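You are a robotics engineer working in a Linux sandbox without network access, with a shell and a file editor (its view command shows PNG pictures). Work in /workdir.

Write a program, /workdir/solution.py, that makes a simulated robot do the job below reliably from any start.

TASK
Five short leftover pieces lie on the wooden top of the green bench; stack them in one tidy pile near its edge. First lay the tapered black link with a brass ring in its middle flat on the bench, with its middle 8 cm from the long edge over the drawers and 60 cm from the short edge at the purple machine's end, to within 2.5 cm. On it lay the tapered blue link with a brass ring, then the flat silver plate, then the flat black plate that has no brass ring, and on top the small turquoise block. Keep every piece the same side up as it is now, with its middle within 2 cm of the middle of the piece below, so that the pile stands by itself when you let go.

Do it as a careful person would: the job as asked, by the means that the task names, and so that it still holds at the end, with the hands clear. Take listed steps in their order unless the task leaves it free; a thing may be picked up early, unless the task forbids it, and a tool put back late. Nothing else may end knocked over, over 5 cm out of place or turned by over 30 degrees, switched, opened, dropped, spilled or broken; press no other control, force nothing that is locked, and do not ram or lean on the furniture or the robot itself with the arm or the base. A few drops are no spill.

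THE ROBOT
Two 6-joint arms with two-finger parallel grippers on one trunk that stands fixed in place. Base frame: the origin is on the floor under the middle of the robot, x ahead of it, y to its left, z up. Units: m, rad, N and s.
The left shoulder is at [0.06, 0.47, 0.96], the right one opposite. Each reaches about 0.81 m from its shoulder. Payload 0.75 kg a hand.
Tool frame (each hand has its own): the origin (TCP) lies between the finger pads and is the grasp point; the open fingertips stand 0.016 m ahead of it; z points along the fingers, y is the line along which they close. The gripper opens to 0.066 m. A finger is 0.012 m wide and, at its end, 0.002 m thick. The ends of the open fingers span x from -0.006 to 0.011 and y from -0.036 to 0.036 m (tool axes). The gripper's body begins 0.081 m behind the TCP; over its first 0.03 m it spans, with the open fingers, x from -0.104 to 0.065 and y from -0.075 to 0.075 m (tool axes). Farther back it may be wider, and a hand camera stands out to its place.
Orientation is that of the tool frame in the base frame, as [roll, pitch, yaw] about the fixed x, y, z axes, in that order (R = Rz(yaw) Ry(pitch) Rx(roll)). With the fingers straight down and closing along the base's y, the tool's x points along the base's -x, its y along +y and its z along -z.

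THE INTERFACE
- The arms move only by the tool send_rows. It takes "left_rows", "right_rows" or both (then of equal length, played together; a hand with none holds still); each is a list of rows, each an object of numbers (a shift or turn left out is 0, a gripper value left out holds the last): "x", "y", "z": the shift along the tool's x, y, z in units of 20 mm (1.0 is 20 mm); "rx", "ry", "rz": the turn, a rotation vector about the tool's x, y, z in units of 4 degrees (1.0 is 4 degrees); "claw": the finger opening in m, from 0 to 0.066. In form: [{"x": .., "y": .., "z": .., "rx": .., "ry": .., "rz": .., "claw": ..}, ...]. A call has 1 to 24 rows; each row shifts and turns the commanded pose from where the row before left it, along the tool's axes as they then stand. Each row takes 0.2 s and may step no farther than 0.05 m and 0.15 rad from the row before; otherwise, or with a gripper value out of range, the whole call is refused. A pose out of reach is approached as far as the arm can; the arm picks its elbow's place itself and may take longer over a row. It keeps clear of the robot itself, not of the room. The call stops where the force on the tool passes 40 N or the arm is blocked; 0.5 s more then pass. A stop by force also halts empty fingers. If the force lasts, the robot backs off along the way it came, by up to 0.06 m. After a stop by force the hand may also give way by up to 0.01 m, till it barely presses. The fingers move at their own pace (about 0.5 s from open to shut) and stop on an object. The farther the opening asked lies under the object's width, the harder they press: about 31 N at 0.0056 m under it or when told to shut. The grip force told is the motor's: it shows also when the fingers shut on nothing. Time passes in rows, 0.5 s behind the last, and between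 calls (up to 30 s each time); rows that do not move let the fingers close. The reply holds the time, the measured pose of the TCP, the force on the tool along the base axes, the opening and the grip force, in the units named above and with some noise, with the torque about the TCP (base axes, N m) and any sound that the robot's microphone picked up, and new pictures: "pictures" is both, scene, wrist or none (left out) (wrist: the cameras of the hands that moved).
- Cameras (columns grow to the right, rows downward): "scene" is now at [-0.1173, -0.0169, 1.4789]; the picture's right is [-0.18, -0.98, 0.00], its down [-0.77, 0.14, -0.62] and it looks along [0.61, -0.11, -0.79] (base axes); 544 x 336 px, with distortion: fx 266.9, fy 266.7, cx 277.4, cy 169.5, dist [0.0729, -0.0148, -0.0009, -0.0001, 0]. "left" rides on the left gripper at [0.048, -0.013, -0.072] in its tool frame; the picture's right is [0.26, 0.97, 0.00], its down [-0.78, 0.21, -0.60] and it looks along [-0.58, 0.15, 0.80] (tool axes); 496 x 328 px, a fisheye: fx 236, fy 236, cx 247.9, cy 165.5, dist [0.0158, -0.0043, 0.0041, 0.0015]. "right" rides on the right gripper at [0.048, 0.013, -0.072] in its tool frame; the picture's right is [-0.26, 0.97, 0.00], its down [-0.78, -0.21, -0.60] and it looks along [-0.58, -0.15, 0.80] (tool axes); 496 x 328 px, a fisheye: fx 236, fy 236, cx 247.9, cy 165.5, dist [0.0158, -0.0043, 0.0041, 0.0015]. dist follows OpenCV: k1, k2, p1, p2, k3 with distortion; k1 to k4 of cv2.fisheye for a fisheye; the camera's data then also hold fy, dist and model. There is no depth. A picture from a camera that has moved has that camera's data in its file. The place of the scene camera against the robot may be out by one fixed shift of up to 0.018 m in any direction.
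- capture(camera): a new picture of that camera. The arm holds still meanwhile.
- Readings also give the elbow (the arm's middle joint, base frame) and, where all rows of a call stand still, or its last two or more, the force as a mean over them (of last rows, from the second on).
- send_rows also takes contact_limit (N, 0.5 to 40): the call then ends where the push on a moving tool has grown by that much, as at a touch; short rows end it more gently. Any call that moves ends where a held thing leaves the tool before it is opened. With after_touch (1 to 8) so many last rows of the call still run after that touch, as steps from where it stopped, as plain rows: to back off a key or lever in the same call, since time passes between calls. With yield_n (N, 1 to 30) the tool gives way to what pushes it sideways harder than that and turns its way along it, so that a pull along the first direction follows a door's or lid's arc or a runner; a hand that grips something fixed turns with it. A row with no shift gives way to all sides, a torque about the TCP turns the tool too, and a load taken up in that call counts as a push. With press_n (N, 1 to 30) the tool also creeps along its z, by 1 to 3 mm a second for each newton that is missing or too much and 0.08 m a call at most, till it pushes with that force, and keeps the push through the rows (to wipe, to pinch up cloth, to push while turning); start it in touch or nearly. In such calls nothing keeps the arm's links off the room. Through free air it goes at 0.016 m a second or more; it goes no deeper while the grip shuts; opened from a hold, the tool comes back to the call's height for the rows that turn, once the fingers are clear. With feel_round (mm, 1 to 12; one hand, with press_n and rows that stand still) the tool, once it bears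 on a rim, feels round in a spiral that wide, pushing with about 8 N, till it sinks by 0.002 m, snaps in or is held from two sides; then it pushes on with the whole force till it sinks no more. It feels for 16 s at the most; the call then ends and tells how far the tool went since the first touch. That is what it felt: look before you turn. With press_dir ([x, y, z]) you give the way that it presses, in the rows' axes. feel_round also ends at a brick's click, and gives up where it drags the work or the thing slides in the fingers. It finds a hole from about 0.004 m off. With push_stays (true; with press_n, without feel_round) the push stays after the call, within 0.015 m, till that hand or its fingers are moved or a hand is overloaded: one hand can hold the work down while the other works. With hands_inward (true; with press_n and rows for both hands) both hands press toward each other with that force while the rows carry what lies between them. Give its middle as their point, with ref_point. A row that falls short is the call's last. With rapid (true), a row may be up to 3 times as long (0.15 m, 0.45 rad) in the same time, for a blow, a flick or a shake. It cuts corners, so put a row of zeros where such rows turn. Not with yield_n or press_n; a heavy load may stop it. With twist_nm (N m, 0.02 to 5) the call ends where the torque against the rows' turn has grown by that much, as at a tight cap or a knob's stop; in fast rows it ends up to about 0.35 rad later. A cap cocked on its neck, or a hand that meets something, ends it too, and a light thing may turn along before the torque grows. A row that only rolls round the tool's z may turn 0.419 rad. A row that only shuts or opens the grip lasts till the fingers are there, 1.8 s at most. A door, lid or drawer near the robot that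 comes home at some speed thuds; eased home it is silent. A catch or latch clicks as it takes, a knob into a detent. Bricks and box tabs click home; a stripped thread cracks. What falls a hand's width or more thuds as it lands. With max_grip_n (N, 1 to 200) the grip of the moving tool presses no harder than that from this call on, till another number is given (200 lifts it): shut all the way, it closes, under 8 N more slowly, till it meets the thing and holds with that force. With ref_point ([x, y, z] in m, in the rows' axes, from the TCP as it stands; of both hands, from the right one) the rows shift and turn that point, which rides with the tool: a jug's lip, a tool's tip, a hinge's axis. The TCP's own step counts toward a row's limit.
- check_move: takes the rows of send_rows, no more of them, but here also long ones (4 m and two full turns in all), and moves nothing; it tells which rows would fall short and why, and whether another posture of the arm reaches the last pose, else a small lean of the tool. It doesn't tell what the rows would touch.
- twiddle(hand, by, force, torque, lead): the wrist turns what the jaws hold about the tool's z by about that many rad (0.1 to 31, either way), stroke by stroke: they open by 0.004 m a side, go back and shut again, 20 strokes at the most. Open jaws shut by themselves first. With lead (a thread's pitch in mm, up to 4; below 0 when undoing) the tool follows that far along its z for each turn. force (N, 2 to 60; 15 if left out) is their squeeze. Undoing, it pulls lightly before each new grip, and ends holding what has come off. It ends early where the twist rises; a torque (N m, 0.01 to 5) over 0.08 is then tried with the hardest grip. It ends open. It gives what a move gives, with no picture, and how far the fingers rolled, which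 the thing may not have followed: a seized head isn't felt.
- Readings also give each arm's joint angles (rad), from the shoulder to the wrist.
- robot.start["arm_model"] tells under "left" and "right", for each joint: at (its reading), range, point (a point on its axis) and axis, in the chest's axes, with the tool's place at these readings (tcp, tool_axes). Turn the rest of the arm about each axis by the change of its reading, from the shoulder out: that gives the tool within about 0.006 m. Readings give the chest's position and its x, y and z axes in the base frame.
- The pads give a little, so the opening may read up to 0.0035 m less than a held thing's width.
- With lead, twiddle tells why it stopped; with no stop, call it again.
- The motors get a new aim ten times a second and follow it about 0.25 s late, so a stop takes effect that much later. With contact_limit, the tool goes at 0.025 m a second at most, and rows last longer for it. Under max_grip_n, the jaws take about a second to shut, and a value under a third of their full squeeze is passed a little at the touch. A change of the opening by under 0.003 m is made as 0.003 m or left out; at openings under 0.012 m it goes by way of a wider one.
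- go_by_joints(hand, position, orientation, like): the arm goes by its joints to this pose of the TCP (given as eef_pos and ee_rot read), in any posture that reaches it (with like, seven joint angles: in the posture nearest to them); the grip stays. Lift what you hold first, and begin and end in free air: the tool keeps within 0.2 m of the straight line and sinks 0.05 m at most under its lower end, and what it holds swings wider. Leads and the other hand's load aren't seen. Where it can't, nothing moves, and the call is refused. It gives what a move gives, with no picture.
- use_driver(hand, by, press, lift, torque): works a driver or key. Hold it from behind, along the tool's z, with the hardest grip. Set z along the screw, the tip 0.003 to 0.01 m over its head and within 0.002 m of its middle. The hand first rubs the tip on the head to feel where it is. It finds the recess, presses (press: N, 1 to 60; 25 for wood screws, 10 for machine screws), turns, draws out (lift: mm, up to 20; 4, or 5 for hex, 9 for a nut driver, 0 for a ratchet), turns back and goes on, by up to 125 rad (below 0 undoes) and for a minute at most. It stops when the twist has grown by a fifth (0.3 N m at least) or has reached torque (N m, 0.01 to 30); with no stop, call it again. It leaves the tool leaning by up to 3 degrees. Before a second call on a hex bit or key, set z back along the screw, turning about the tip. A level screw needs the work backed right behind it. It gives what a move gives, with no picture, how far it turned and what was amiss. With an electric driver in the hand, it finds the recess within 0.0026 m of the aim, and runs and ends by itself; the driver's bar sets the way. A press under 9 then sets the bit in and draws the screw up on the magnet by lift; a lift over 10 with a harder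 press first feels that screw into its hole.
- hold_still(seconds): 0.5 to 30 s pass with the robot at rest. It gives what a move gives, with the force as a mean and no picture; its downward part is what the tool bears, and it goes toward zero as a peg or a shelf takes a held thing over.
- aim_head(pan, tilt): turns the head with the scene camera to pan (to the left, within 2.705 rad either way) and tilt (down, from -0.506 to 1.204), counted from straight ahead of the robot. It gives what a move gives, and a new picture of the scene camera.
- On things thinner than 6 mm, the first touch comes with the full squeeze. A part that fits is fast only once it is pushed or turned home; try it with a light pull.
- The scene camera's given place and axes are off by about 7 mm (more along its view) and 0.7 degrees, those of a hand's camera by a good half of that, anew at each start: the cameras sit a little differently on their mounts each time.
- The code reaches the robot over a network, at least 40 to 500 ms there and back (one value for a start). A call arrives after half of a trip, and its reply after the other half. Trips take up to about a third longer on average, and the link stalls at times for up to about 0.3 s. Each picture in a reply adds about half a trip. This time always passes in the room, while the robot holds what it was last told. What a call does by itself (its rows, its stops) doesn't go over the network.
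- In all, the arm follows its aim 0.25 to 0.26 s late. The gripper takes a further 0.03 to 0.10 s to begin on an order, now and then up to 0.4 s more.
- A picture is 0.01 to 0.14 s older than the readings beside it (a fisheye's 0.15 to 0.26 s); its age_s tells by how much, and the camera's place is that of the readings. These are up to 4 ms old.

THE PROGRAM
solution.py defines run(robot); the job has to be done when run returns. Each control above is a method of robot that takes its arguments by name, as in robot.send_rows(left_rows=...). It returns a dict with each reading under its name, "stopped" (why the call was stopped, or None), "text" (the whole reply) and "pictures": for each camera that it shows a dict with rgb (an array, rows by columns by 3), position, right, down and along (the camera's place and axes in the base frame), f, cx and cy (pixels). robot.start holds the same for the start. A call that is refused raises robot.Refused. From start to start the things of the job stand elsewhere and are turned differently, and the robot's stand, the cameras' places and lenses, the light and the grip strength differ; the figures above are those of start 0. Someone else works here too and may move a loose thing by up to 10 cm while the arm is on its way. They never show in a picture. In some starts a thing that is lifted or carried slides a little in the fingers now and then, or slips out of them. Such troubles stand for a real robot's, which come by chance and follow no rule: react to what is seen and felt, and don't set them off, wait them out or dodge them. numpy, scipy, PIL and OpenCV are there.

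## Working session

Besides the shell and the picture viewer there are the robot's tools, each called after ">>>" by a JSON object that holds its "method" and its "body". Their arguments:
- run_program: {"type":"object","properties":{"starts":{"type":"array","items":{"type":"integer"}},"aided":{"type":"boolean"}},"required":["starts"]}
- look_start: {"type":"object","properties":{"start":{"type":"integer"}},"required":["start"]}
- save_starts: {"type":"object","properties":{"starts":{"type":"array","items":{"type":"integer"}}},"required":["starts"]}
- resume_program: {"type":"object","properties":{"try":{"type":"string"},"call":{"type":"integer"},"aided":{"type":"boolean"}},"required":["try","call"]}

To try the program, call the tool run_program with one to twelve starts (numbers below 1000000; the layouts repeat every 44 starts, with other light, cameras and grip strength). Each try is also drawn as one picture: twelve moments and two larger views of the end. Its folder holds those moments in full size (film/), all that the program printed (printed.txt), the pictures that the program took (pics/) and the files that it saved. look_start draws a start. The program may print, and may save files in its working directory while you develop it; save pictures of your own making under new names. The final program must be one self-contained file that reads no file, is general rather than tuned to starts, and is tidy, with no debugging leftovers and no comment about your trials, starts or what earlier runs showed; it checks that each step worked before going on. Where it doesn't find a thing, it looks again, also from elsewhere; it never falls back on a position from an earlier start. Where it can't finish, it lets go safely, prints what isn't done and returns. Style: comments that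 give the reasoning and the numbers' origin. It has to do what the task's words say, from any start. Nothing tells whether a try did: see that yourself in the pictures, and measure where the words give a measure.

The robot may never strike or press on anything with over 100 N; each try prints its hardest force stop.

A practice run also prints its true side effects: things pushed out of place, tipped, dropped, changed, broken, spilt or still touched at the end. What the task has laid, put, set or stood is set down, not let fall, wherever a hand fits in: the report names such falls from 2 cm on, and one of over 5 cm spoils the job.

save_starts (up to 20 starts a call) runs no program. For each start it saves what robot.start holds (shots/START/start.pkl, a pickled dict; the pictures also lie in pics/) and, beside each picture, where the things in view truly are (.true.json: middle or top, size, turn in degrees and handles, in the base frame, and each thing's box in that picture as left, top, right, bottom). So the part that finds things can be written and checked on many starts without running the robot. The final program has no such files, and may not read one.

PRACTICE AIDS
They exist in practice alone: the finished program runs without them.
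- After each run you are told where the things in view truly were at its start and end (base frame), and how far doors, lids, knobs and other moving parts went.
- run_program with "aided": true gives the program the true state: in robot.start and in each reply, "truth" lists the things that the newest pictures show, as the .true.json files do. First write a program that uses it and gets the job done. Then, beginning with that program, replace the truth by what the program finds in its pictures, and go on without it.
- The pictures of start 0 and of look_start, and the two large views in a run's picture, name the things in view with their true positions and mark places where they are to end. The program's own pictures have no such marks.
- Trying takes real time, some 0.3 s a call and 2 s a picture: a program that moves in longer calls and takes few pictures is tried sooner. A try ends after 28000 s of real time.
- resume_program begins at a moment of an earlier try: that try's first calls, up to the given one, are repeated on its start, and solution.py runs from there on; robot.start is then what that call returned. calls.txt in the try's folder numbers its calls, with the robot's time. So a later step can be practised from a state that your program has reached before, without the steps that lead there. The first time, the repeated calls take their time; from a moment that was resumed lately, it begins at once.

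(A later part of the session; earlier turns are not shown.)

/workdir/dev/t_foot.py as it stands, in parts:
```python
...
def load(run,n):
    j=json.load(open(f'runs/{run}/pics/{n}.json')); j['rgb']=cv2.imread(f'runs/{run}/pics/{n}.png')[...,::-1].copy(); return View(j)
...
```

```bash
cd /workdir && cat dev/snap.py; cat dev/harness.py
```

```text
import pickle,glob,json; from dbg import *
np.set_printoptions(precision=1,suppress=True,linewidth=200)
class Fake: start=pickle.load(open('/workdir/shots/0/start.pkl','rb'))
_P={}
def picture(run,told):
    if run not in _P: _P[run]=[(f,json.load(open(f))) for f in sorted(glob.glob(f'/workdir/runs/{run}/pics/*.json')) if 'true' not in f]
    return _P[run]
def snaps(run):
    S=pickle.load(open(f'/workdir/runs/{run}/log.pkl','rb'))[1]; P=picture(run,None); i=0; last=None
    for s in S:
        if not (last and last['call']==s['call'] and np.allclose(last['told'],s['told'],atol=1e-7)):
            ks=[k for k in list(range(i+1,len(P)))+list(range(i,-1,-1)) if np.abs(np.array(P[k][1]['position'])-s['told']).max()<1e-6]
            i=ks[0]
        s['file'],s['json']=P[i]; last=s
    return S
def restore(s):
    j=dict(s['json']); j['rgb']=cv2.imread(s['file'][:-4]+'png')[...,::-1].copy(); v=View(j)
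    w=World(None); w.guess=Pose(*s['guess']); w.told=v.told; names={p.name:p for p in w.pieces}
    for p,r in zip(w.pieces,s['pieces']):
        if r:
            p.solid=LINK_TURNED if r[3] else p.solid; p.body=Body(p.solid,Pose(r[0],r[1])); p.body.cov=r[2]; p.under=names.get(r[4]); p.sure=True
    w.clutter=[(Solid(c*1e3,8),Pose()) for c in s.get('clutter',[])]
    arm=None; cam=w.head
    if s['arm']:
        a=s['arm']; arm=Arm(Fake,a['side']); arm.joints=a['joints']; arm.mount=Pose(*a['mount']); arm.stand=Pose(*a['stand']); arm.opening=a['opening']; cam=arm.camera
        v.cover(fingers(arm.opening),arm.mount)
        if a['load']:
            n,t,p,R=a['load']; arm.load=Body(LINK_TURNED if t else names[n].solid,Pose(p,R)); arm.name=n; v.cover([(arm.load.solid,arm.load.pose)],arm.mount)
    cam.state,cam.cov=s['state'],s['cov']
    return w,v,cam,arm
KIND={'black link':'rocker link','blue link':'rocker link','silver plate':'brake adapter','black plate':'brake adapter','turquoise block':'hose block'}
def err(s,name,solid,pose):
    c=[np.array(t['centre'])-s['frame'] for t in s['truth'] or [] if t['name']==KIND[name]]
    if not c: return None
    mid=pose((0,0,solid.size[2]/2)); d=min((mid-t for t in c),key=np.linalg.norm)
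    return d*1e3 if np.linalg.norm(d)<.1 else None
if __name__=='__main__':
    ims=[]
    for a in sys.argv[1:]:
        run,c=a.split(':'); s=[s for s in snaps(run) if s['call']==int(c)][0]; w,v,cam,arm=restore(s); p0=cam.pose
        seen=w.track(v,cam); print(a,[p.name for p in seen],cam.pose.minus(p0)*[1e3,1e3,1e3,57,57,57])
        th=[(p.solid,p.pose) for p in w.lying()]
        ims.append(drawfit(v,cam.pose,[(p.solid,p.pose) for p in seen]+[(BENCH,Pose())],1.6,FIXTURES+th))
    while len(ims)%2: ims.append(ims[0]*0)
    cv2.imwrite('pics/a.png',np.vstack([np.hstack(ims[i:i+2]) for i in range(0,len(ims),2)])[...,::-1])


# ================================================================ practice harness (not part of the final program)
import pickle as _pickle, time as _time, traceback as _tb
_LINES, _CALLS, _T = [], [], {'pieces': {}, 'frame': None, 'job': None, 'call': 0}
_KIND = {'black link': 'rocker link', 'blue link': 'rocker link', 'silver plate': 'brake adapter',
         'black plate': 'brake adapter', 'turquoise block': 'hose block'}
def _f(a, k=1e3, d=1): return '[' + ' '.join('%.*f' % (d, x * k) for x in np.ravel(a)) + ']'
def _log(*a): _LINES.append('%3d %s' % (len(_CALLS), ' '.join(map(str, a))))
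def _truth(r):
    _T['now'] = []
    for t in r.get('truth') or []:
        if t['name'] == 'wheel bench': _T['frame'] = np.array([t['centre'][0] - .344, t['centre'][1] - .8, .9])
    for t in r.get('truth') or []:
        if t['name'] in _KIND.values(): _T['now'].append(t)
def _err(name, solid, pose):
    c = [t for t in _T.get('now', []) if t['name'] == _KIND[name]]
    if not c or _T['frame'] is None: return ''
    mid = pose((0, 0, solid.size[2] / 2))
    t = min(c, key=lambda t: np.linalg.norm(np.array(t['centre']) - _T['frame'] - mid))
    d = mid - (np.array(t['centre']) - _T['frame'])
    if np.linalg.norm(d) > .12: return ''
    dy = wrap(pose.yaw + np.pi * (solid is LINK_TURNED) - t['yaw'] * DEG, 2 * np.pi if solid in TURNED else np.pi)
    return ' err%s %.1f%s' % (_f(d), dy / DEG, ' TILT%s' % t['tilt'] if t.get('tilt') else '')
_SENDS, _SNAPS = [], []
class _Robot:
    def __init__(s, robot): s._r, s.start, s.Refused = robot, robot.start, robot.Refused; _truth(robot.start)
    def __getattr__(s, name):
        def call(**k):
            try: r = getattr(s._r, name)(**k)
            except s.Refused as e:
                _CALLS.append(name); _log('REFUSED', name, e); raise
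            _CALLS.append(name)
            if r.get('pictures'): _truth(r)
            if r.get('stopped'): _log('STOPPED', r['stopped'][:400])
            extra = [l for l in r['text'].split('\n') if l.strip() and not l.startswith(('t:', 'left_', 'right_', 'chest', 'head'))]
            if extra and extra[0][:40] not in _T.setdefault('texts', set()) or r.get('sound'):
                _T['texts'].add(extra[0][:40]); _log('TEXT', ' / '.join(extra)[:200], r.get('sound'))
            return r
        return call
def _wrap(cls, name, after=None, before=None):
    f = getattr(cls, name)
    def g(*a, **k):
        if before: before(*a, **k)
        try: r = f(*a, **k)
        except Setback as e:
            if not getattr(e, 'logged', 0): _log('SETBACK in', name, e); e.logged = 1
            raise
        if after: after(r, *a, **k)
        return r
    setattr(cls, name, staticmethod(g) if isinstance(cls.__dict__[name], staticmethod) else g)
def _short(p): return p.name[:3] + p.name.split()[1][0]
def _pieces(w, seen=None):
    return ' | '.join('%s%s %.0f%s%s' % (_short(p), _f(p.pose.p, d=0), p.pose.yaw / DEG, '^' * bool(p.under), _err(p.name, p.solid, p.pose))
                      for p in w.lying() if seen is None or p in seen)
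def _snap(w, view, camera, arm):
    _SNAPS.append(dict(call=len(_CALLS), told=view.told.p, state=camera.state, cov=camera.cov, truth=_T.get('now'), frame=_T['frame'],
        guess=(w.guess.p, w.guess.R), arm=arm and dict(side=arm.side, joints=arm.joints, mount=(arm.mount.p, arm.mount.R), stand=(arm.stand.p, arm.stand.R), opening=arm.opening,
            load=arm.load and (_T['piece'].name, arm.load.solid is LINK_TURNED, arm.load.pose.p, arm.load.pose.R)),
        clutter=[s.corners for s, _ in w.clutter],
        pieces=[p.body and (p.pose.p, p.pose.R, p.body.cov, p.solid is LINK_TURNED, p.under and p.under.name) for p in w.pieces]))
def _arm_of(camera): return next((a for a in _T['job'].arms if a.camera is camera), None)
def _track_before(w, view, camera):
    arm = _arm_of(camera); _snap(w, view, camera, arm); _T['strains'] = []; _T['scores'] = []
    if arm: _T['h0'] = arm.hand()
def _load(arm):
    L = arm.hand() @ arm.load.pose
    return ' LOAD%s tilt%s%s' % (_f(L.p), _f(L.R[2, :2], 1 / DEG), _err(_T['piece'].name, arm.load.solid, L))
def _track_after(r, w, view, camera):
    arm = _arm_of(camera)
    if not arm:
        _log('head strain' + 's' * int(max(_T['strains'][1::2]) > 15), _f(_T['strains'][1::2], 1, 0), 'sc', '[' + ' '.join(_T['scores']) + ']', 'su', _f(_T['support'], 100, 0), [_short(p) for p in w.uncovered() if p not in r])
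        return
    h = arm.hand(); s = 'look %s hand%s moved%s%s strain%s' % (arm.side[0], _f(h.p, d=0), _f(h.minus(_T['h0'])[:3]), _f(h.minus(_T['h0'])[3:], 1 / DEG), _f(_T['strains'][1::2], 1, 0))
    _log(s, 'sc' + '[' + ' '.join(_T['scores']) + ']', 'su' + _f(_T['support'], 100, 0), _load(arm) if arm.load else '', '::', _pieces(w, r))
_wrap(Job, '__init__', lambda r, job, robot: _T.update(job=job))
_wrap(EdgeFit, '__init__', lambda r, fit, *a: (_T.setdefault('strains', []).append(fit.camera_strain), _T.update(support=list(fit.support.values()))))
_match = match
def match(*a, **k):
    r = _match(*a, **k); _T.setdefault('scores', []).append('%.0f/%.0f' % (r.contrast * 100, r.shown * 100)); return r
_wrap(World, 'track', _track_after, _track_before)
_wrap(Job, 'gauge_load', lambda r, arm, view: _log('  load su', _f(_T['support'], 100, 0), 'state', _f(arm.load.state[:3]), _f(arm.load.state[3:], 1 / DEG), 'open %.1f' % (arm.opening * 1e3), _load(arm)))
_wrap(World, 'survey', lambda r, w, *a: _log('SURVEY', _pieces(w), ('MISSING %s' % [p.name for p in w.missing()]) * bool(w.missing()), 'clutter', len(w.clutter)))
_wrap(World, 'search', lambda r, w, view, camera, piece, *a: r and piece.body and _log('STRAY' if w.upon(piece) or piece.under else 'FOUND', piece.name, _f(piece.pose.p), _f(r.pose.p)))
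def _pick_before(job, pl, g, shift=None):
    _T['piece'] = pl.piece; h = pl.grip_pose(g)
    _log('PICK' if shift is None else 'SLIDE' + _f(shift), pl.piece.name, g.arm.side, 'lean %.0f skew %d aside %.0f' % (np.arcsin(h.R[2, 0]) / DEG, g.skew, np.linalg.norm(g.aside) * 1e3), 'q', _f(g.arm.joints_for(h), 1, 2))
_wrap(Job, 'pick', None, _pick_before)
_wrap(Job, 'slide', None, _pick_before)
_wrap(Job, 'put', None, lambda job, pl, g: _log('PUT skew', g.skew))
_wrap(Job, 'carry', lambda r, job, pl, g, place: _log('  carried to', _f(place.p, d=0), '%.0f' % (place.yaw / DEG)))
_wrap(Arm, 'settle', lambda r, arm, hand, *a: _log('  settle n%d first' % len(_T['misses']), _T['misses'][0], 'miss', _f(arm.hand().minus(hand)[:3]), 'lag', _f(arm.extra_lag[:, 1:3], d=0)), lambda *a: _T.update(misses=[]))
_wrap(Arm, 'line', lambda r, arm, hand, *a, **k: _T.setdefault('misses', []).append(_f(arm.hand().minus(hand)[:3], d=0)))
_wrap(Arm, 'touch_down', lambda r, arm, hand: _log('  touch miss', _f(arm.hand().minus(hand)[:3]), 'F', arm.reply[arm.side + '_contact_force']))
_wrap(Arm, 'grip', lambda r, arm, o: _log('  grip %.0f -> %.1f' % (o * 1e3, arm.opening * 1e3), 'hand', _f(arm.hand().p)))
_wrap(Arm, 'calibrate', lambda r, arm: _log('mount', arm.side, _f(arm.mount.p - _T['m0'].p)), lambda arm: _T.update(m0=arm.mount))
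_wrap(Arm, '_send', lambda r, arm, commands, *a, **k: _SENDS[-1].update(after=arm.joints, F=arm.reply[arm.side + '_contact_force']),
      lambda arm, commands, *a, **k: _SENDS.append(dict(call=len(_CALLS), side=arm.side, before=arm.joints, command=arm.command, path=np.array(commands), load=bool(arm.load), z=arm.hand().p[2])))
_run = run
def run(robot):
    t0 = _time.process_time()
    try: _run(_Robot(robot))
    except Exception: _log(_tb.format_exc()); raise
    finally:
        _log('cpu %.0f' % (_time.process_time() - t0))
        open('log.txt', 'w').write('\n'.join(_LINES) + '\n')
        _pickle.dump((_SENDS, _SNAPS), open('log.pkl', 'wb'))
def _fallen_before(w, view, camera, piece):
    _snap(w, view, camera, _arm_of(camera)); _SNAPS[-1]['fallen'] = piece.name; _T['scores'] = []
_wrap(World, 'find_fallen', lambda r, w, view, camera, piece: _log('FALLEN', piece.name, 'sure' * piece.sure, 'sc', ' '.join(_T['scores']), 'tilt', _f(piece.pose.R[2, :2], 1 / DEG), _pieces(w, [piece])), _fallen_before)
```

View /workdir/pics/a.png

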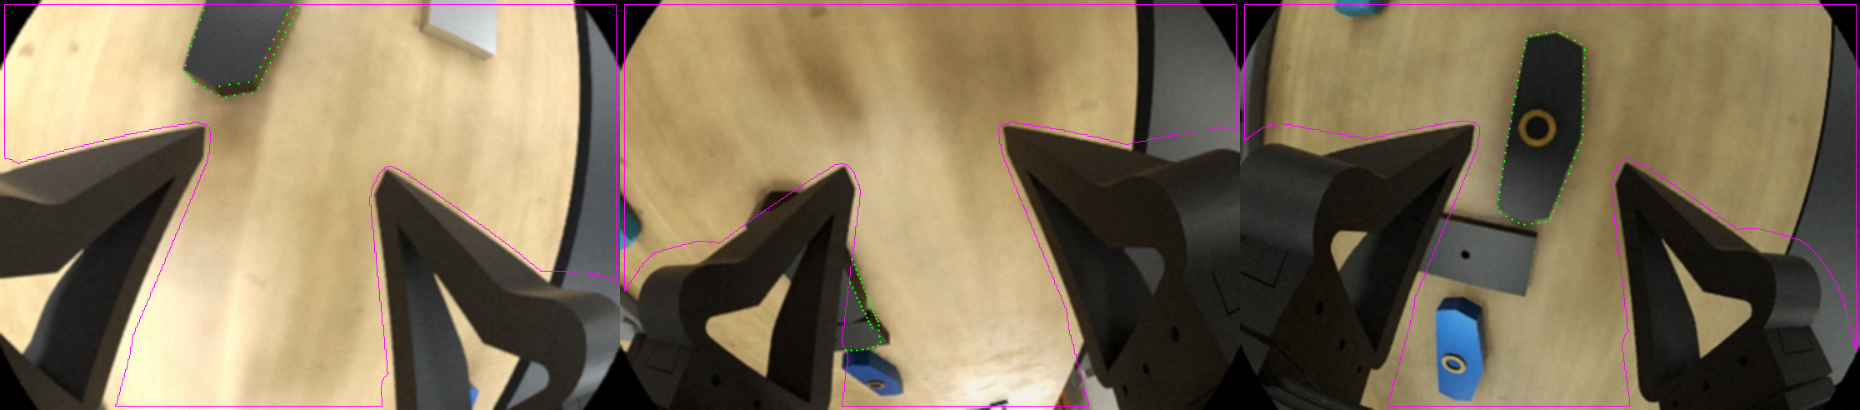

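```bash
cd /workdir && export PYTHONPATH=$PYTHONPATH:dev && grep -h "FALLEN" /dev/null; for f in runs/01[3-6]*/log.txt; do grep "FALLEN" $f | sed "s|^|$(basename $(dirname $f)) |" | cut -c1-220; done
```

```text
014_start44  38 FALLEN black link sure sc 75/100 78/100 76/100 71/100 65/100 59/100 53/100 47/100 tilt [5.4 1.9] blal[77 341 8] 62 err[-1.7 4.9 1.8] 0.1 TILT8
014_start44 100 FALLEN blue link sure sc 83/100 79/100 72/100 65/100 58/100 52/100 46/100 41/100 tilt [0.0 0.0] blul[175 838 0] 87 err[-0.6 5.8 -0.0] -0.0
014_start44 130 FALLEN blue link  sc 82/97 86/93 84/89 79/84 72/77 64/71 59/69 55/57 tilt [0.0 0.0] blul[95 1005 0] 64 err[59.8 -8.9 -0.0] -8.1 TILT180
014_start44 188 FALLEN silver plate sure sc 86/100 78/100 72/100 63/100 55/100 49/100 47/100 48/98 tilt [0.0 0.0] silp[75 405 0] 90 err[-2.5 1.1 -0.0] -0.2
014_start44 199 FALLEN silver plate  sc 49/100 48/100 47/100 46/100 43/100 40/100 42/96 39/100 tilt [-0.0 -0.0] silp[75 405 0] 90 err[-2.0 1.0 0.0] -0.3
014_start44 213 FALLEN silver plate sure sc 89/54 80/48 47/84 43/80 44/75 51/63 51/61 57/52 tilt [0.0 0.0] silp[39 367 0] 92 err[-3.8 2.8 -0.0] 0.2
014_start44 241 FALLEN silver plate sure sc 76/83 78/82 75/81 69/82 67/78 63/76 58/75 55/72 tilt [0.3 -7.2] silp[157 603 -1] 82 err[-2.3 2.5 -1.5] -0.5
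014_start44 334 FALLEN black plate sure sc 77/100 71/100 69/100 67/100 65/100 61/100 59/100 55/99 tilt [0.0 0.0] blap[147 1006 0] -0 err[-0.7 5.9 -0.0] -0.1
014_start44 360 FALLEN black plate sure sc 94/100 85/99 75/99 68/99 72/80 66/75 52/89 49/100 tilt [0.0 0.0] blap[147 1005 0] -3 err[-0.2 5.1 -0.0] 0.4
014_start44 452 FALLEN turquoise block sure sc 68/100 70/100 72/100 73/100 70/100 65/100 60/100 54/100 tilt [2.3 -10.8] turb[94 480 21] 71 err[-4.8 13.9 15.3] 1.1 TILT90
014_start44 464 FALLEN turquoise block sure sc 83/100 79/100 74/100 67/100 60/100 54/100 48/100 42/100 tilt [1.2 55.0] turb[90 474 -1] 70 err[1.5 4.6 -13.3] -0.2 TILT90
014_start45  39 FALLEN black link  sc 82/100 81/100 77/100 72/100 64/100 57/100 51/100 45/100 tilt [0.0 0.0] blal[150 306 0] 101 err[16.0 -0.2 -0.0] 2.9 TILT180
014_start45 123 FALLEN blue link sure sc 87/100 86/100 80/100 72/100 65/100 58/100 52/100 46/100 tilt [-6.8 -0.3] blul[254 950 6] 92 err[-2.1 2.0 1.1] 1.1 TILT6
014_start45 214 FALLEN silver plate sure sc 92/100 82/100 81/100 74/100 66/100 62/96 54/100 47/100 tilt [0.0 0.0] silp[126 597 0] 90
014_start45 323 FALLEN black plate  sc 52/100 52/100 50/100 47/100 44/100 40/100 36/100 32/100 tilt [0.0 0.0] blap[113 641 0] 37 err[-21.3 -20.4 -22.0] -8.3 TILT35
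014_start45 341 FALLEN black plate sure sc 69/100 66/100 63/100 60/100 60/94 54/90 50/69 50/95 tilt [-32.7 -1.1] blap[134 660 13] 44 err[1.7 1.5 -9.6] -1.2 TILT35
014_start45 366 FALLEN black plate sure sc 59/100 56/100 59/100 63/92 44/100 50/99 2/2 19/100 tilt [-33.2 0.5] blap[131 658 21] 45 err[-0.5 -0.5 -1.8] -0.3 TILT35
014_start45 478 FALLEN turquoise block  sc 10/0 7/1 3/1 2/2 2/2 4/1 2/3 20/100 tilt [0.0 0.0] turb[119 600 0] 81
014_start45 489 FALLEN turquoise block  sc 0/19 10/0 16/0 10/0 7/1 50/-0 5/1 50/0 tilt [0.0 -0.0] turb[81 612 -0] 89
014_start45 503 FALLEN turquoise block  sc 4/100 0/56 0/31 1/7 1/7 1/5 1/3 1/3 tilt [0.0 -0.0] turb[81 612 -0] 90
014_start45 515 FALLEN turquoise block  sc 1/5 4/1 3/2 4/1 2/2 2/2 7/1 3/2 tilt [0.0 -0.0] turb[80 612 -0] 89
014_start45 528 FALLEN turquoise block  sc 0/21 50/0 10/0 50/-0 50/-0 50/0 5/1 16/0 tilt [0.0 -0.0] turb[80 612 -0] 89
014_start45 541 FALLEN turquoise block  sc 4/100 0/56 0/29 1/7 1/6 1/7 2/3 2/3 tilt [0.0 -0.0] turb[80 612 -0] 89
014_start45 554 FALLEN turquoise block  sc 1/7 1/6 1/4 1/4 1/4 1/6 1/5 1/4 tilt [0.0 -0.0] turb[80 612 -0] 89
014_start47  43 FALLEN black link sure sc 72/95 70/92 66/91 63/90 51/100 47/100 56/84 58/80 tilt [0.7 6.3] blal[166 872 0] 42 err[0.8 -1.2 0.4] -0.0
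014_start47  55 FALLEN black link sure sc 71/76 76/73 65/71 63/74 58/68 57/62 52/59 51/51 tilt [0.0 0.0] blal[166 872 0] 42 err[0.3 -1.0 -0.0] -0.2
014_start47 143 FALLEN blue link  sc 82/87 82/84 81/80 78/76 75/72 69/69 64/66 58/63 tilt [0.0 0.0] blul[101 595 0] 72 err[19.8 -4.3 -0.0] -17.0
014_start47 295 FALLEN black plate sure sc 87/100 85/100 79/100 73/100 67/100 61/100 55/100 49/100 tilt [0.0 0.0] blap[149 595 0] 17 err[4.0 -2.3 -0.0] 0.0
014_start47 363 FALLEN turquoise block sure sc 94/64 93/63 97/57 95/55 93/54 89/53 87/50 81/49 tilt [7.7 -3.8] turb[147 619 -6] 105 err[0.4 -4.2 -6.2] 2.5
014_start60  43 FALLEN black link sure sc 78/100 80/100 74/100 68/100 62/100 55/100 50/100 44/100 tilt [0.9 1.5] blal[93 475 10] 70 err[-2.0 -1.3 0.1] -0.0
014_start60 117 FALLEN blue link  sc 54/75 52/70 49/67 46/63 42/60 39/57 35/55 0/16 tilt [0.0 0.0] blul[98 615 16] 101^ err[16.8 13.2 16.0] 10.4
014_start60 131 FALLEN blue link  sc 53/100 49/100 45/100 42/100 38/100 33/100 30/100 37/73 tilt [0.0 0.0] blul[132 614 16] 100^ err[-7.2 0.1 6.0] -179.2 TILT90
014_start60 145 FALLEN blue link  sc 54/100 51/100 47/100 42/100 38/100 35/100 31/100 27/100 tilt [0.0 0.0] blul[132 614 16] 100^ err[-7.0 0.0 6.0] -179.1 TILT90
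014_start60 159 FALLEN blue link  sc 51/100 51/100 51/100 46/100 40/100 35/100 30/100 0/16 tilt [0.0 0.0] blul[132 614 16] 100^ err[-6.9 -0.1 6.0] -179.3 TILT90
014_start60 172 FALLEN blue link  sc 54/100 48/100 42/100 37/100 32/100 0/14 1/6 1/5 tilt [0.0 0.0] blul[132 614 16] 100^ err[-6.8 -0.1 6.0] -179.3 TILT90
014_start60 185 FALLEN blue link  sc 48/100 46/100 47/100 43/100 36/100 32/100 1/8 1/4 tilt [0.0 0.0] blul[132 614 16] 100^ err[-6.7 -0.2 6.0] -179.3 TILT90
014_start60 199 FALLEN blue link  sc 53/100 49/100 45/100 41/100 37/100 33/100 39/77 37/72 tilt [0.0 0.0] blul[132 614 16] 100^ err[-6.5 -0.2 6.0] -179.3 TILT90
014_start60 213 FALLEN blue link  sc 54/100 51/100 47/100 43/100 39/100 35/100 31/100 27/100 tilt [0.0 0.0] blul[132 614 16] 100^ err[-6.5 -0.2 6.0] -179.3 TILT90
014_start60 228 FALLEN blue link  sc 51/100 51/100 51/100 45/100 39/100 34/100 29/100 1/4 tilt [0.0 0.0] blul[133 614 16] 100^ err[-6.4 -0.2 6.0] -179.3 TILT90
014_start60 242 FALLEN blue link  sc 53/100 48/100 42/100 37/100 31/100 26/100 0/9 1/4 tilt [0.0 0.0] blul[133 614 16] 100^ err[-6.4 -0.3 5.9] -179.3 TILT90
014_start60 255 FALLEN blue link  sc 37/100 36/100 39/100 36/100 29/100 0/20 0/9 1/3 tilt [0.0 0.0] blul[133 614 16] 100^ err[-6.4 -0.3 5.9] -179.3 TILT90
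014_start60 269 FALLEN blue link  sc 53/100 49/100 45/100 41/100 36/100 33/100 29/100 26/100 tilt [0.0 0.0] blul[133 614 16] 100^ err[-6.3 -0.3 5.9] -179.4 TILT90
014_start60 283 FALLEN blue link  sc 54/100 51/100 47/100 43/100 39/100 35/100 31/100 28/100 tilt [0.0 0.0] blul[133 614 16] 100^ err[-6.2 -0.3 5.9] -179.3 TILT90
014_start60 298 FALLEN blue link  sc 50/100 52/100 50/100 45/100 40/100 34/100 29/100 1/4 tilt [0.0 0.0] blul[133 614 16] 100^ err[-6.2 -0.3 5.9] -179.4 TILT90
014_start60 311 FALLEN blue link  sc 44/100 39/100 34/100 30/100 25/100 0/14 1/7 1/4 tilt [0.0 0.0] blul[133 614 16] 100^ err[-6.2 -0.4 5.9] -179.4 TILT90
014_start60 324 FALLEN blue link  sc 32/100 32/100 35/100 32/100 26/100 0/19 1/8 1/3 tilt [0.0 0.0] blul[133 614 16] 100^ err[-6.1 -0.4 5.9] -179.4 TILT90
014_start60 338 FALLEN blue link  sc 53/100 49/100 45/100 41/100 37/100 32/100 30/100 26/100 tilt [0.0 0.0] blul[133 614 16] 99^ err[-6.1 -0.4 5.9] -179.5 TILT90
014_start60 352 FALLEN blue link  sc 54/100 51/100 47/100 43/100 39/100 35/100 31/100 27/100 tilt [0.0 0.0] blul[133 614 16] 99^ err[-6.0 -0.4 5.9] -179.6 TILT90
014_start60 367 FALLEN blue link  sc 50/100 51/100 50/100 45/100 40/100 34/100 29/100 0/16 tilt [0.0 0.0] blul[133 614 16] 99^ err[-6.0 -0.4 5.9] -179.6 TILT90
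014_start60 380 FALLEN blue link  sc 45/100 40/100 35/100 31/100 27/100 0/12 1/5 1/4 tilt [0.0 0.0] blul[133 614 16] 99^ err[-6.1 -0.4 5.9] -179.6 TILT90
014_start60 394 FALLEN blue link  sc 52/100 51/100 47/100 43/100 38/100 34/100 30/100 27/100 tilt [0.0 0.0] blul[133 614 16] 99^ err[-6.0 -0.4 5.9] -179.6 TILT90
014_start60 407 FALLEN blue link  sc 48/100 46/100 47/100 42/100 35/100 31/100 1/7 1/3 tilt [0.0 0.0] blul[133 614 16] 99^ err[-6.1 -0.4 5.9] -179.7 TILT90
014_start60 421 FALLEN blue link  sc 53/100 49/100 46/100 41/100 37/100 33/100 29/100 26/100 tilt [0.0 0.0] blul[133 614 16] 99^ err[-6.0 -0.4 5.8] -179.6 TILT90
015_start55  45 FALLEN-swept blal[48 509 0] 90 err[-1.6 0.2 0.0] -0.2 | blul[84 794 -0] 90 err[-1.1 0.8 -0.0] -0.0 | silp[119 471 0] 90 err[-0.1 -0.5 0.0] 0.3 | turb[295 564 -0] 90 err[-0.9 -0.5 -0.0] -0.1 ['black plate'
015_start55  67 FALLEN black link sure sc 77/100 76/100 72/100 66/100 58/100 51/100 44/100 44/85 tilt [0.0 0.0] blal[79 422 0] 91 err[1.3 -0.7 -0.0] 0.1
015_start55 111 FALLEN black link sure sc 87/50 88/45 83/44 82/39 80/36 63/42 60/39 69/46 tilt [0.0 0.0] blal[60 499 0] 96 err[-1.5 1.5 -0.0] 0.2
015_start55 199 FALLEN blue link sure sc 43/100 49/100 47/100 44/100 40/100 36/99 32/98 28/100 tilt [-8.1 12.8] blul[86 675 11] 122 err[-4.4 0.5 0.6] -0.3 TILT16
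015_start55 263 FALLEN silver plate sure sc 91/100 88/100 81/100 76/100 69/100 63/100 56/100 50/100 tilt [0.0 0.0] silp[138 615 0] 79 err[1.7 2.1 -0.0] 0.4
015_start55 358 FALLEN black plate sure sc 93/100 91/100 86/100 79/100 71/100 63/100 56/100 49/100 tilt [0.0 0.0] blap[146 568 0] 69 err[2.9 -2.6 -0.0] 0.8
015_start55 468 FALLEN turquoise block sure sc 95/100 96/100 92/100 88/100 83/100 79/100 74/100 68/100 tilt [0.0 0.0] turb[132 694 0] 168 err[0.1 3.3 -0.0] 1.5 TILT180
015_start56  36 FALLEN-swept blal[147 705 -0] 90 err[-1.7 1.6 -0.0] 0.3 | blul[76 777 -0] 90 err[-2.6 1.8 -0.0] -0.0 | silp[130 446 0] 91 err[-0.5 1.7 0.0] 0.5 | blap[202 895 -0] 0 err[-2.1 2.7 -0.0] 0.2 | turb[144 817 0
015_start56  59 FALLEN black link sure sc 63/96 61/96 59/91 58/87 54/83 51/79 51/68 51/65 tilt [-14.3 3.1] blal[132 883 14] 112 err[-3.9 3.7 1.7] -0.0 TILT15
015_start56 144 FALLEN blue link sure sc 84/100 82/100 76/100 70/100 63/100 57/100 52/100 46/100 tilt [-2.6 -17.6] blul[150 907 5] 99 err[-1.7 5.4 -0.8] -0.3 TILT19
015_start56 207 FALLEN silver plate sure sc 90/93 86/92 81/92 74/92 70/86 67/83 60/84 54/82 tilt [0.0 0.0] silp[36 518 0] 90 err[-3.8 0.0 -0.0] -1.1 TILT180
015_start56 231 FALLEN silver plate sure sc 94/100 87/100 79/100 72/100 66/100 59/100 52/100 45/100 tilt [0.0 0.0] silp[37 520 0] 92 err[-1.2 0.1 -0.0] 0.5 TILT180
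015_start56 296 FALLEN black plate sure sc 81/100 86/100 86/97 83/92 79/88 76/83 71/79 69/73 tilt [-8.2 14.2] blap[184 840 10] 64 err[-1.5 4.6 -0.8] 0.8 TILT17
015_start56 413 FALLEN turquoise block sure sc 91/48 92/46 96/41 93/40 86/41 88/37 85/35 81/34 tilt [0.0 0.0] turb[120 474 0] 112 err[-3.8 3.4 -0.0] 0.4 TILT180
015_start57  44 FALLEN-swept blal[200 581 0] 90 err[-1.2 0.8 0.0] -0.1 | blul[135 780 0] 90 err[-1.3 1.4 0.0] -0.0 | silp[112 334 0] 90 err[-1.9 -0.2 0.0] -0.1 | blap[225 887 0] -0 err[-0.7 2.2 0.0] -0.2 | turb[277 537 -
015_start57  70 FALLEN black link sure sc 82/100 81/100 77/100 71/100 64/100 59/100 52/100 46/100 tilt [-6.0 1.8] blal[118 410 5] 94 err[-2.7 -0.4 -1.2] -0.2 TILT7
015_start57 129 FALLEN blue link sure sc 79/100 79/100 75/100 69/100 62/100 59/100 56/100 50/100 tilt [6.5 0.5] blul[230 826 5] 85 err[-2.1 2.8 0.3] 0.5 TILT6
015_start57 199 FALLEN silver plate  sc 30/100 30/100 30/100 29/100 28/100 26/100 24/100 -2/6 tilt [0.0 0.0] silp[119 632 0] 50 err[-16.8 22.5 -15.0] -34.2 TILT90
015_start57 212 FALLEN silver plate sure sc 52/100 52/100 52/100 52/100 52/100 55/100 58/99 61/97 tilt [14.2 5.6] silp[385 452 66] -1
015_start57 227 FALLEN silver plate  sc 54/100 54/100 55/100 54/100 54/100 55/100 65/100 70/100 tilt [-0.0 -0.0] silp[400 454 0] -1
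015_start57 242 FALLEN silver plate  sc 51/100 52/100 51/100 49/100 50/100 52/100 61/100 64/100 tilt [-0.0 -0.0] silp[399 454 0] -0
015_start57 258 FALLEN silver plate sure sc 52/100 53/100 52/100 52/100 53/100 55/100 58/99 62/97 tilt [12.8 4.8] silp[385 454 67] -1
015_start57 275 FALLEN silver plate  sc 53/100 54/100 54/100 54/100 54/100 55/100 66/100 70/100 tilt [0.0 -0.0] silp[399 454 0] -1
015_start57 290 FALLEN silver plate sure sc 52/100 51/100 52/100 52/100 51/100 54/98 57/100 70/100 tilt [7.9 -3.0] silp[383 435 50] -4
015_start57 307 FALLEN silver plate sure sc 52/100 52/100 52/100 53/100 53/100 55/100 58/99 61/96 tilt [12.4 5.3] silp[386 453 66] -1
015_start57 324 FALLEN silver plate  sc 54/100 54/100 54/100 54/100 54/100 54/100 65/100 69/100 tilt [-0.0 -0.0] silp[399 454 0] -2
015_start57 339 FALLEN silver plate  sc 51/100 52/100 51/100 49/100 51/100 52/100 62/100 66/100 tilt [-0.0 -0.0] silp[399 454 0] -1
015_start57 353 FALLEN silver plate  sc 54/98 52/100 53/100 55/100 57/99 60/97 63/94 61/97 tilt [-0.0 -0.0] silp[399 453 0] -1
015_start57 368 FALLEN silver plate  sc 53/100 54/100 54/100 54/100 54/100 54/100 65/100 70/100 tilt [-0.0 -0.0] silp[399 453 0] -1
015_start57 382 FALLEN silver plate sure sc 52/100 53/100 53/100 52/100 54/99 57/97 59/100 71/100 tilt [7.6 -2.7] silp[383 435 49] -3
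015_start57 397 FALLEN silver plate sure sc 52/100 53/100 52/100 52/100 53/100 55/100 57/98 61/95 tilt [12.5 4.9] silp[385 453 66] -1
015_start57 414 FALLEN silver plate  sc 53/100 54/100 54/100 54/100 54/100 54/100 63/100 68/100 tilt [0.0 -0.0] silp[399 453 0] -2
015_start57 429 FALLEN silver plate  sc 52/100 52/100 52/100 52/100 52/100 55/99 68/100 64/100 tilt [-0.0 -0.0] silp[399 453 0] -2
015_start57 445 FALLEN silver plate sure sc 52/100 52/100 52/100 52/100 53/99 54/100 57/100 59/98 tilt [13.5 5.1] silp[385 453 68] -1
015_start62  34 FALLEN-swept blal[184 494 -0] 93 err[-0.7 -0.3 -0.0] 3.0 | blul[192 735 -0] 90 err[-1.2 -0.2 -0.0] -0.4 | silp[60 473 0] 90 err[-2.8 -2.4 0.0] -0.2 | blap[71 877 0] 0 err[1.3 -17.7 0.0] 0.2 | turb[251 652
015_start62  57 FALLEN black link sure sc 79/100 80/100 78/100 74/100 69/100 64/100 58/100 51/100 tilt [0.0 0.0] blal[112 539 0] 69 err[1.3 -1.9 -0.0] 0.3
015_start62 121 FALLEN blue link sure sc 83/100 80/100 73/100 67/100 61/100 55/100 49/100 44/100 tilt [0.0 0.0] blul[72 819 0] 84 err[-3.4 -2.1 -0.0] -0.3
015_start62 136 FALLEN blue link sure sc 81/100 74/100 65/100 55/100 45/100 45/86 37/84 30/82 tilt [0.0 0.0] blul[71 750 0] 86 err[-2.5 -2.6 -0.0] -0.4
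015_start62 206 FALLEN silver plate sure sc 74/100 78/100 79/100 74/100 71/100 67/100 63/100 59/100 tilt [0.0 0.0] silp[270 575 0] 91 err[0.6 -0.1 -0.0] -0.1
015_start62 317 FALLEN turquoise block sure sc 93/99 96/98 96/97 93/97 88/97 83/97 86/88 85/82 tilt [0.0 0.0] turb[66 731 0] 41 err[-1.2 -4.1 -0.0] -0.3 TILT180
016_start101  38 FALLEN black link sure sc 83/78 78/78 72/76 74/65 71/62 65/60 54/85 41/96 tilt [0.0 0.0] blal[138 587 0] 92 err[-1.3 -2.5 -0.0] 0.5
016_start104  24 FALLEN black link sure sc 85/45 88/39 81/36 78/32 66/31 55/29 0/9 33/75 tilt [0.0 0.0] blal[212 530 0] 89 err[-0.4 -0.5 -0.0] -0.6
016_start88  36 FALLEN black link sure sc 82/100 76/100 70/100 63/100 57/100 53/100 48/100 43/100 tilt [0.0 0.0] blal[172 570 0] 90 err[-1.2 -1.3 -0.0] 0.1
016_start88  49 FALLEN black link  sc 19/100 19/72 0/22 1/8 2/2 1/4 2/2 1/4 tilt [0.0 -0.0] blal[172 570 -0] 90 err[-1.2 -1.0 -0.0] 0.2
016_start88 208 FALLEN black plate sure sc 91/100 87/100 82/100 76/100 70/100 65/100 59/100 54/100 tilt [0.0 0.0] blap[143 663 0] 102 err[-2.0 -0.9 -0.0] -0.0
016_start97  24 FALLEN black link sure sc 22/20 30/13 27/10 57/52 71/35 67/39 59/38 45/39 tilt [-4.7 -9.5] blal[174 640 28] 80 err[-15.8 4.0 28.2] 169.8
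016_start97  40 FALLEN black link sure sc 80/100 76/100 68/100 60/100 53/100 47/100 41/100 43/78 tilt [0.0 0.0] blal[181 640 0] 88 err[-7.8 2.8 -0.0] -1.6
```

```bash
cd /workdir && ls runs | wc -l; for f in runs/0{08,09,10,11,12,13,16}_*/log.txt; do n=$(grep -c "SETBACK.*\(slipped\|left the\|leaves\|lost\|held thing\)" $f); t=$(grep -o "TILT[0-9]*" $f | sed 's/TILT//' | sort -n | tail -1); [ "$n" -gt 0 ] && echo "$(basename $(dirname $f)) slips $n maxtilt $t"; done; ls -d runs/0{08,09,10,11,12,13,16}_* | wc -l; grep -h "SETBACK" runs/0{10,11,12,13,16}_*/log.txt | cut -c5-90 | sed 's/[0-9.]\+/N/g' | sort | uniq -c | sort -rn | head -30
```

```text
63
012_start8 slips 2 maxtilt 13
013_start48 slips 1 maxtilt 2
013_start49 slips 1 maxtilt 2
016_start101 slips 1 maxtilt 3
016_start88 slips 2 maxtilt 2
38
     42 SETBACK in put the blue link isn't where it was
     11 SETBACK in pick the fingers missed the blue link
      7 SETBACK in pick the black link isn't where it was
      5 SETBACK in pick the blue link isn't where it was
      4 SETBACK in put the turquoise block doesn't come to rest at its place
      4 SETBACK in _send stopped in row N (left hand): the force on the tool passed its limit 
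      3 SETBACK in _send stopped in row N (left hand): the held thing left the tool; the comma
      2 SETBACK in slide the silver plate isn't where it was
      2 SETBACK in slide the blue link isn't where it was
      2 SETBACK in settle the right hand is held up
      2 SETBACK in settle the left hand is held up
      2 SETBACK in put the black plate doesn't come to rest at its place
      2 SETBACK in pick the turquoise block is out of this grip's reach
      2 SETBACK in pick the silver plate isn't where it was
      2 SETBACK in _send stopped in row N (right hand): the held thing left the tool; the comm
      2 SETBACK in _send stopped in row N (left hand): the held thing left the tool; the comm
      2  SETBACK in put the blue link isn't where it was
      1 SETBACK in put the silver plate isn't where it was
      1 SETBACK in put the silver plate doesn't show on the pile
      1 SETBACK in put the black link doesn't come to rest at its place
      1 SETBACK in pick the black plate isn't where it was
```

```bash
cd /workdir && sed -n 96,116p runs/016_start102/log.txt | cut -c1-250; echo; sed -n 92,112p runs/016_start106/log.txt | cut -c1-250
```

```text
165   load su [100] state [-0.5 0.1 -0.4] [-0.2 0.8 0.1] open 39.6  LOAD[79.6 596.9 60.5] tilt[0.9 -0.3] err[-3.4 -1.0 0.5] -0.6 TILT2
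166   settle n1 first [-0 1 0] miss [-0.2 0.5 0.2] lag [-5 12 -10 3]
169   touch miss [1.1 -1.1 4.5] F [13.4, 19.4, 0.5]
170   load su [100] state [-1.8 0.0 3.0] [-0.2 0.7 0.1] open 39.5  LOAD[82.3 596.5 33.0] tilt[-0.9 0.9] err[-2.8 -1.6 0.0] -0.0 TILT1
171   grip 60 -> 59.5 hand [81.8 591.3 55.9]
173 look r hand[82 569 106] moved[-0.0 -0.1 -0.5][-0.1 0.1 0.1] strain[0] sc[92/100] su[100 43]  :: silp[83 597 32] -91^ err[-2.4 -0.9 0.0] 0.5
180 head strain [0] sc [75/100 91/100 69/100] su [89 97 100 84] []
180 SURVEY blal[81 598 0] 90 err[-2.3 0.8 0.0] -0.1 | blul[81 597 16] 90^ err[-2.5 -0.6 -0.0] -0.1 | silp[83 598 32] -91^ err[-1.9 -0.4 0.0] 0.4 | blap[189 856 -0] 1 err[-0.8 0.0 -0.0] 1.0 | turb[258 731 -0] 90 err[-1.1 0.0 -0.0] 0.0  clutter 1
180 PICK black plate left lean 12 skew 0 aside 0 q [-0.31 0.75 1.05 -0.11 1.51 -0.34]
181   grip 60 -> 59.8 hand [-87.3 1240.4 232.1]
184 STOPPED stopped in row 2 (left hand): the force on the tool passed its limit at 40 N (the readings are from after the stop); the commanded pose is now the measured one
186 look l hand[208 857 122] moved[2.3 -0.7 0.5][-0.2 0.4 0.5] strain[1] sc[90/100 90/58] su[100 93 30]  :: blap[190 856 -0] 1 err[-0.4 -0.5 -0.0] 0.6 | turb[256 732 0] 91 err[-2.8 0.6 0.0] 0.9
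192 SETBACK in settle the left hand is held up
193   grip 60 -> 59.8 hand [197.5 855.4 57.8]
195 STOPPED stopped in row 4 (left hand): the force on the tool passed its limit at 40 N (the readings are from after the stop); the commanded pose is now the measured one
199 TEXT stops so far: 2, the hardest at 40 N None
200 head strain [0] sc [75/100 91/100 69/100] su [90 98 100 84] []
200 SURVEY blal[81 598 0] 90 err[-2.0 1.0 0.0] -0.1 | blul[81 598 16] 90^ err[-2.2 -0.4 -0.0] -0.1 | silp[83 598 32] -91^ err[-1.6 -0.2 0.1] 0.4 | blap[189 856 -0] 1 err[-0.5 -0.3 -0.0] 0.7 | turb[257 731 0] 91 err[-2.0 0.3 0.0] 0.9  clutter 1
200 PICK black plate left lean -12 skew 0 aside 0 q [-0.39 0.47 1.50 0.06 0.94 -0.45]
201   grip 60 -> 59.8 hand [-79.0 1244.0 228.3]
205 look l hand[169 855 95] moved[0.7 -0.3 -0.6][-0.0 0.2 -0.1] strain[0] sc[95/100 82/41] su[100 86 100]  :: blap[190 855 0] 1 err[-0.1 -1.4 0.0] 0.5 | turb[256 733 -0] 91 err[-3.4 1.9 -0.0] 0.6

135   grip 0 -> 39.5 hand [76.1 893.7 18.5]
136 PUT skew 0
137   load su [100] state [0.7 0.2 0.8] [-0.5 0.5 -0.4] open 39.5  LOAD[67.3 895.3 29.2] tilt[-0.4 0.8] err[-1.6 -0.8 -0.8] -0.5
137 look l hand[76 895 48] moved[0.2 0.2 -0.1][-0.1 -0.1 0.2] strain[0] sc[] su[100]  LOAD[67.6 895.4 29.1] tilt[-0.3 0.7] err[-1.4 -0.7 -0.9] -0.4 :: 
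138   settle n1 first [0 1 -1] miss [0.2 1.0 -1.1] lag [-3 7 -5 6]
139   carried to [135 665 42] 92
140   load su [92] state [0.7 0.2 0.8] [-0.6 0.6 -0.6] open 39.5  LOAD[133.9 667.1 71.3] tilt[0.1 0.3] err[-7.1 0.1 -2.7] -0.4
140 look l hand[138 675 93] moved[4.1 -0.9 2.5][-0.3 -1.0 0.5] strain[1] sc[95/100 94/90] su[98 91 80]  LOAD[138.4 666.1 73.8] tilt[-0.2 -0.7] err[-2.7 -0.9 -0.2] 0.0 :: silp[81 604 32] 92^ err[-2.6 -0.2 0.0] -0.4 | turb[251 653 -0] 90 err[-1.4 -0.6 
141   settle n1 first [-1 -1 -0] miss [-1.1 -1.3 -0.1] lag [-3 7 -4 6]
142   settle n1 first [1 2 -3] miss [1.1 2.2 -3.2] lag [-3 -6 -1 6]
143   load su [100] state [0.7 0.2 0.8] [-0.6 0.5 -0.5] open 39.5  LOAD[82.6 605.9 68.8] tilt[0.3 -0.2] err[-2.4 -0.1 0.8] -0.6 TILT1
149 SETBACK in settle the left hand is held up
149 PUT skew 0
150   load su [100] state [0.7 0.2 0.8] [-0.6 0.4 -0.5] open 39.5  LOAD[83.1 600.8 63.3] tilt[-0.6 -0.6] err[-2.9 -1.2 0.3] -0.6
150 look l hand[87 610 81] moved[4.3 0.3 -0.7][0.4 -0.1 -0.0] strain[5] sc[88/25] su[65]  LOAD[87.5 601.2 62.5] tilt[-0.2 -0.7] err[1.4 -0.8 -0.5] -0.6 :: 
151   settle n1 first [3 -2 4] miss [2.6 -1.6 3.6] lag [-3 6 -8 -10]
152   carried to [160 700 0] 90
153   load su [100] state [0.6 0.2 0.8] [-0.6 0.6 -0.5] open 39.5  LOAD[158.4 696.8 63.9] tilt[-0.2 0.0] err[-0.6 -0.2 -1.1] -0.6 TILT1
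153 look l hand[157 705 85] moved[-1.4 -0.5 2.0][-0.1 0.1 -0.1] strain[2] sc[95/100 94/100] su[99 88 80]  LOAD[157.0 696.2 65.9] tilt[-0.3 0.1] err[-2.0 -0.8 0.9] -0.7 TILT1 :: silp[81 604 32] 91^ err[-2.6 0.3 0.1] -0.5 | turb[251 653 -0] 89 err[-1.1
154   settle n1 first [-0 1 1] miss [-0.4 1.0 0.6] lag [-5 6 -1 -10]
157   touch miss [1.4 -0.8 1.5] F [-0.1, -2.7, 4.0]
```

```bash
cd /workdir && export PYTHONPATH=$PYTHONPATH:dev && cat > /tmp/a.py <<'E'
import pickle,numpy as np,sys
np.set_printoptions(precision=0,suppress=True,linewidth=200)
for run,a,b in (('016_start102',183,195),('016_start106',139,152)):
    S=pickle.load(open(f'/workdir/runs/{run}/log.pkl','rb'))[0]
    for s in S:
        if a<=s['call']<=b and 'after' in s:
            print(s['call'],'z%.0f'%(s['z']*1e3),'q',s['after']*1e3,'moved',(s['after']-s['before'])*1e3,'cmd-q',(s['path'][-1]-s['after'])*1e3,'F',s['F'])
    print()
E
python /tmp/a.py
```

```text
184 z156 q [-303.  737.  712. -113. 1803. -346.] moved [   6. -196.  452.    4. -305.   34.] cmd-q [ 4.  2.  6.  1. -2.  3.] F [27.1, -9.5, 7.0]
185 z124 q [-303.  731.  730. -113. 1795. -345.] moved [ 0. -5. 19.  0. -8.  0.] cmd-q [  3.   7. -12.   1.   6.   2.] F [26.2, -8.6, 7.7]
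186 z122 q [-321.  700.  983. -106. 1585. -326.] moved [ -18.  -31.  253.    7. -210.   19.] cmd-q [-1. 38.  4.  0. -6.  4.] F [2.2, 0.4, 6.1]
187 z62 q [-316.  709.  991. -105. 1575. -321.] moved [  6.   9.   7.   1. -10.   5.] cmd-q [ 4. 38. -3. -0.  3. -1.] F [-10.0, 2.2, -0.5]
188 z56 q [-314.  711.  975. -106. 1585. -326.] moved [  2.   2. -16.  -1.  10.  -5.] cmd-q [ 3. 36. -5.  1.  1. -7.] F [-17.8, 5.0, -4.3]
189 z60 q [-314.  710.  982. -106. 1583. -331.] moved [-0. -1.  8.  1. -2. -5.] cmd-q [ 3. 37.  5.  0. -1. -3.] F [3.8, -1.5, 5.2]
190 z58 q [-312.  711.  987. -105. 1585. -320.] moved [ 2.  2.  4.  0.  2. 11.] cmd-q [ 1. 35.  0. -0. -3. -2.] F [3.0, -1.9, 3.9]
191 z56 q [-316.  710.  984. -105. 1583. -330.] moved [ -3.  -1.  -3.   0.  -1. -10.] cmd-q [-2. 36. -9. -0. -1. -3.] F [-17.8, 6.3, -5.6]
192 z58 q [-316.  711.  981. -105. 1585. -330.] moved [-0.  1. -2. -0.  1. -0.] cmd-q [-2. 36. -7. -0. -2. -3.] F [-17.2, 5.9, -4.8]
193 z58 q [-306.  707.  766. -107. 1771. -331.] moved [  10.   -3. -215.   -2.  186.   -1.] cmd-q [  1.  40. -11.   2.   3.  -9.] F [-22.0, 6.7, -9.0]
194 z123 q [-305.  831.  247. -129. 2109. -369.] moved [   1.  123. -519.  -21.  339.  -37.] cmd-q [-0. 19. -7.  7. 43. -1.] F [-4.1, 1.8, -8.2]
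195 z209 q [-302.  -52. 1385. -123. 1778. -357.] moved [   3. -883. 1138.    5. -331.   12.] cmd-q [ -3.  18.  -2.  -5.   7. -12.] F [10.9, -3.7, 10.4]

139 z90 q [ -922.   844.   794.  -416.   964. -2401.] moved [-1.  1. -2.  3. -1. -3.] cmd-q [ -5.  -2. -18.   3. -10.  -9.] F [-12.5, 18.2, -3.2]
140 z93 q [ -928.   854.   780.  -418.   979. -2417.] moved [ -6.  10. -13.  -2.  15. -15.] cmd-q [ -3.  -9.  -5. -14.  -5.   4.] F [-16.0, 21.4, -6.2]
141 z91 q [-1067.   956.   607.  -316.   991. -2592.] moved [-139.  102. -173.  102.   12. -175.] cmd-q [ -7.  -2. -26.   9.   5. -12.] F [-14.8, 26.9, -7.0]
142 z88 q [-1067.   957.   606.  -315.   992. -2593.] moved [-0.  1. -2.  1.  0. -1.] cmd-q [ -7.  -3. -25.   7.   5. -11.] F [-14.1, 25.9, -7.3]
143 z88 q [-1072.   962.   668.  -331.   931. -2576.] moved [ -4.   5.  62. -16. -60.  17.] cmd-q [ -4.  -5. -10. -10.   0.   3.] F [4.0, -3.9, 6.0]
144 z66 q [-1068.   964.   656.  -335.   938. -2576.] moved [  3.   2. -12.  -4.   6.   1.] cmd-q [  1.  -7. -27.  -6.   6.   2.] F [-14.0, 22.4, -5.4]
145 z69 q [-1065.   958.   648.  -329.   946. -2579.] moved [ 4. -6. -8.  6.  9. -4.] cmd-q [ -3. -53. -23.   6.   0.  -7.] F [2.5, -3.8, -8.9]
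146 z75 q [-1066.   958.   658.  -327.   938. -2569.] moved [-2.  0. 10.  2. -8. 10.] cmd-q [ -8.  -2. -13.   5.   0.  -5.] F [2.6, -2.2, 4.7]
147 z71 q [-1070.   964.   649.  -339.   944. -2576.] moved [ -3.   6.  -9. -13.   6.  -7.] cmd-q [ -7.  -6. -23.  -1.  -1.  -9.] F [-7.8, 14.1, -1.8]
148 z71 q [-1069.   964.   624.  -327.   950. -2579.] moved [  0.  -1. -25.  12.   6.  -3.] cmd-q [ -7. -57.   3.   4.  -9.  -7.] F [-2.2, 5.2, -9.3]
149 z81 q [-1070.   966.   616.  -325.   955. -2580.] moved [-0.  2. -8.  1.  6. -1.] cmd-q [ -7. -58.  10.   2. -15.  -6.] F [-1.6, 4.9, -8.5]
150 z81 q [-1065.   982.   576.  -329.   979. -2591.] moved [  5.  16. -40.  -4.  24. -11.] cmd-q [ -1. -13.   1.  -7.  -8.  -1.] F [-16.8, 26.3, -6.4]
151 z85 q [ -849.   810.   885.  -502.   962. -2260.] moved [ 216. -171.  310. -173.  -17.  331.] cmd-q [  7. -55.   4. -15.  -7.  16.] F [18.8, -21.8, 1.5]
152 z83 q [ -849.   810.   888.  -503.   961. -2260.] moved [ 0. -1.  3. -1. -1. -0.] cmd-q [  7. -54.   1. -14.  -6.  16.] F [18.2, -21.0, 1.3]
```

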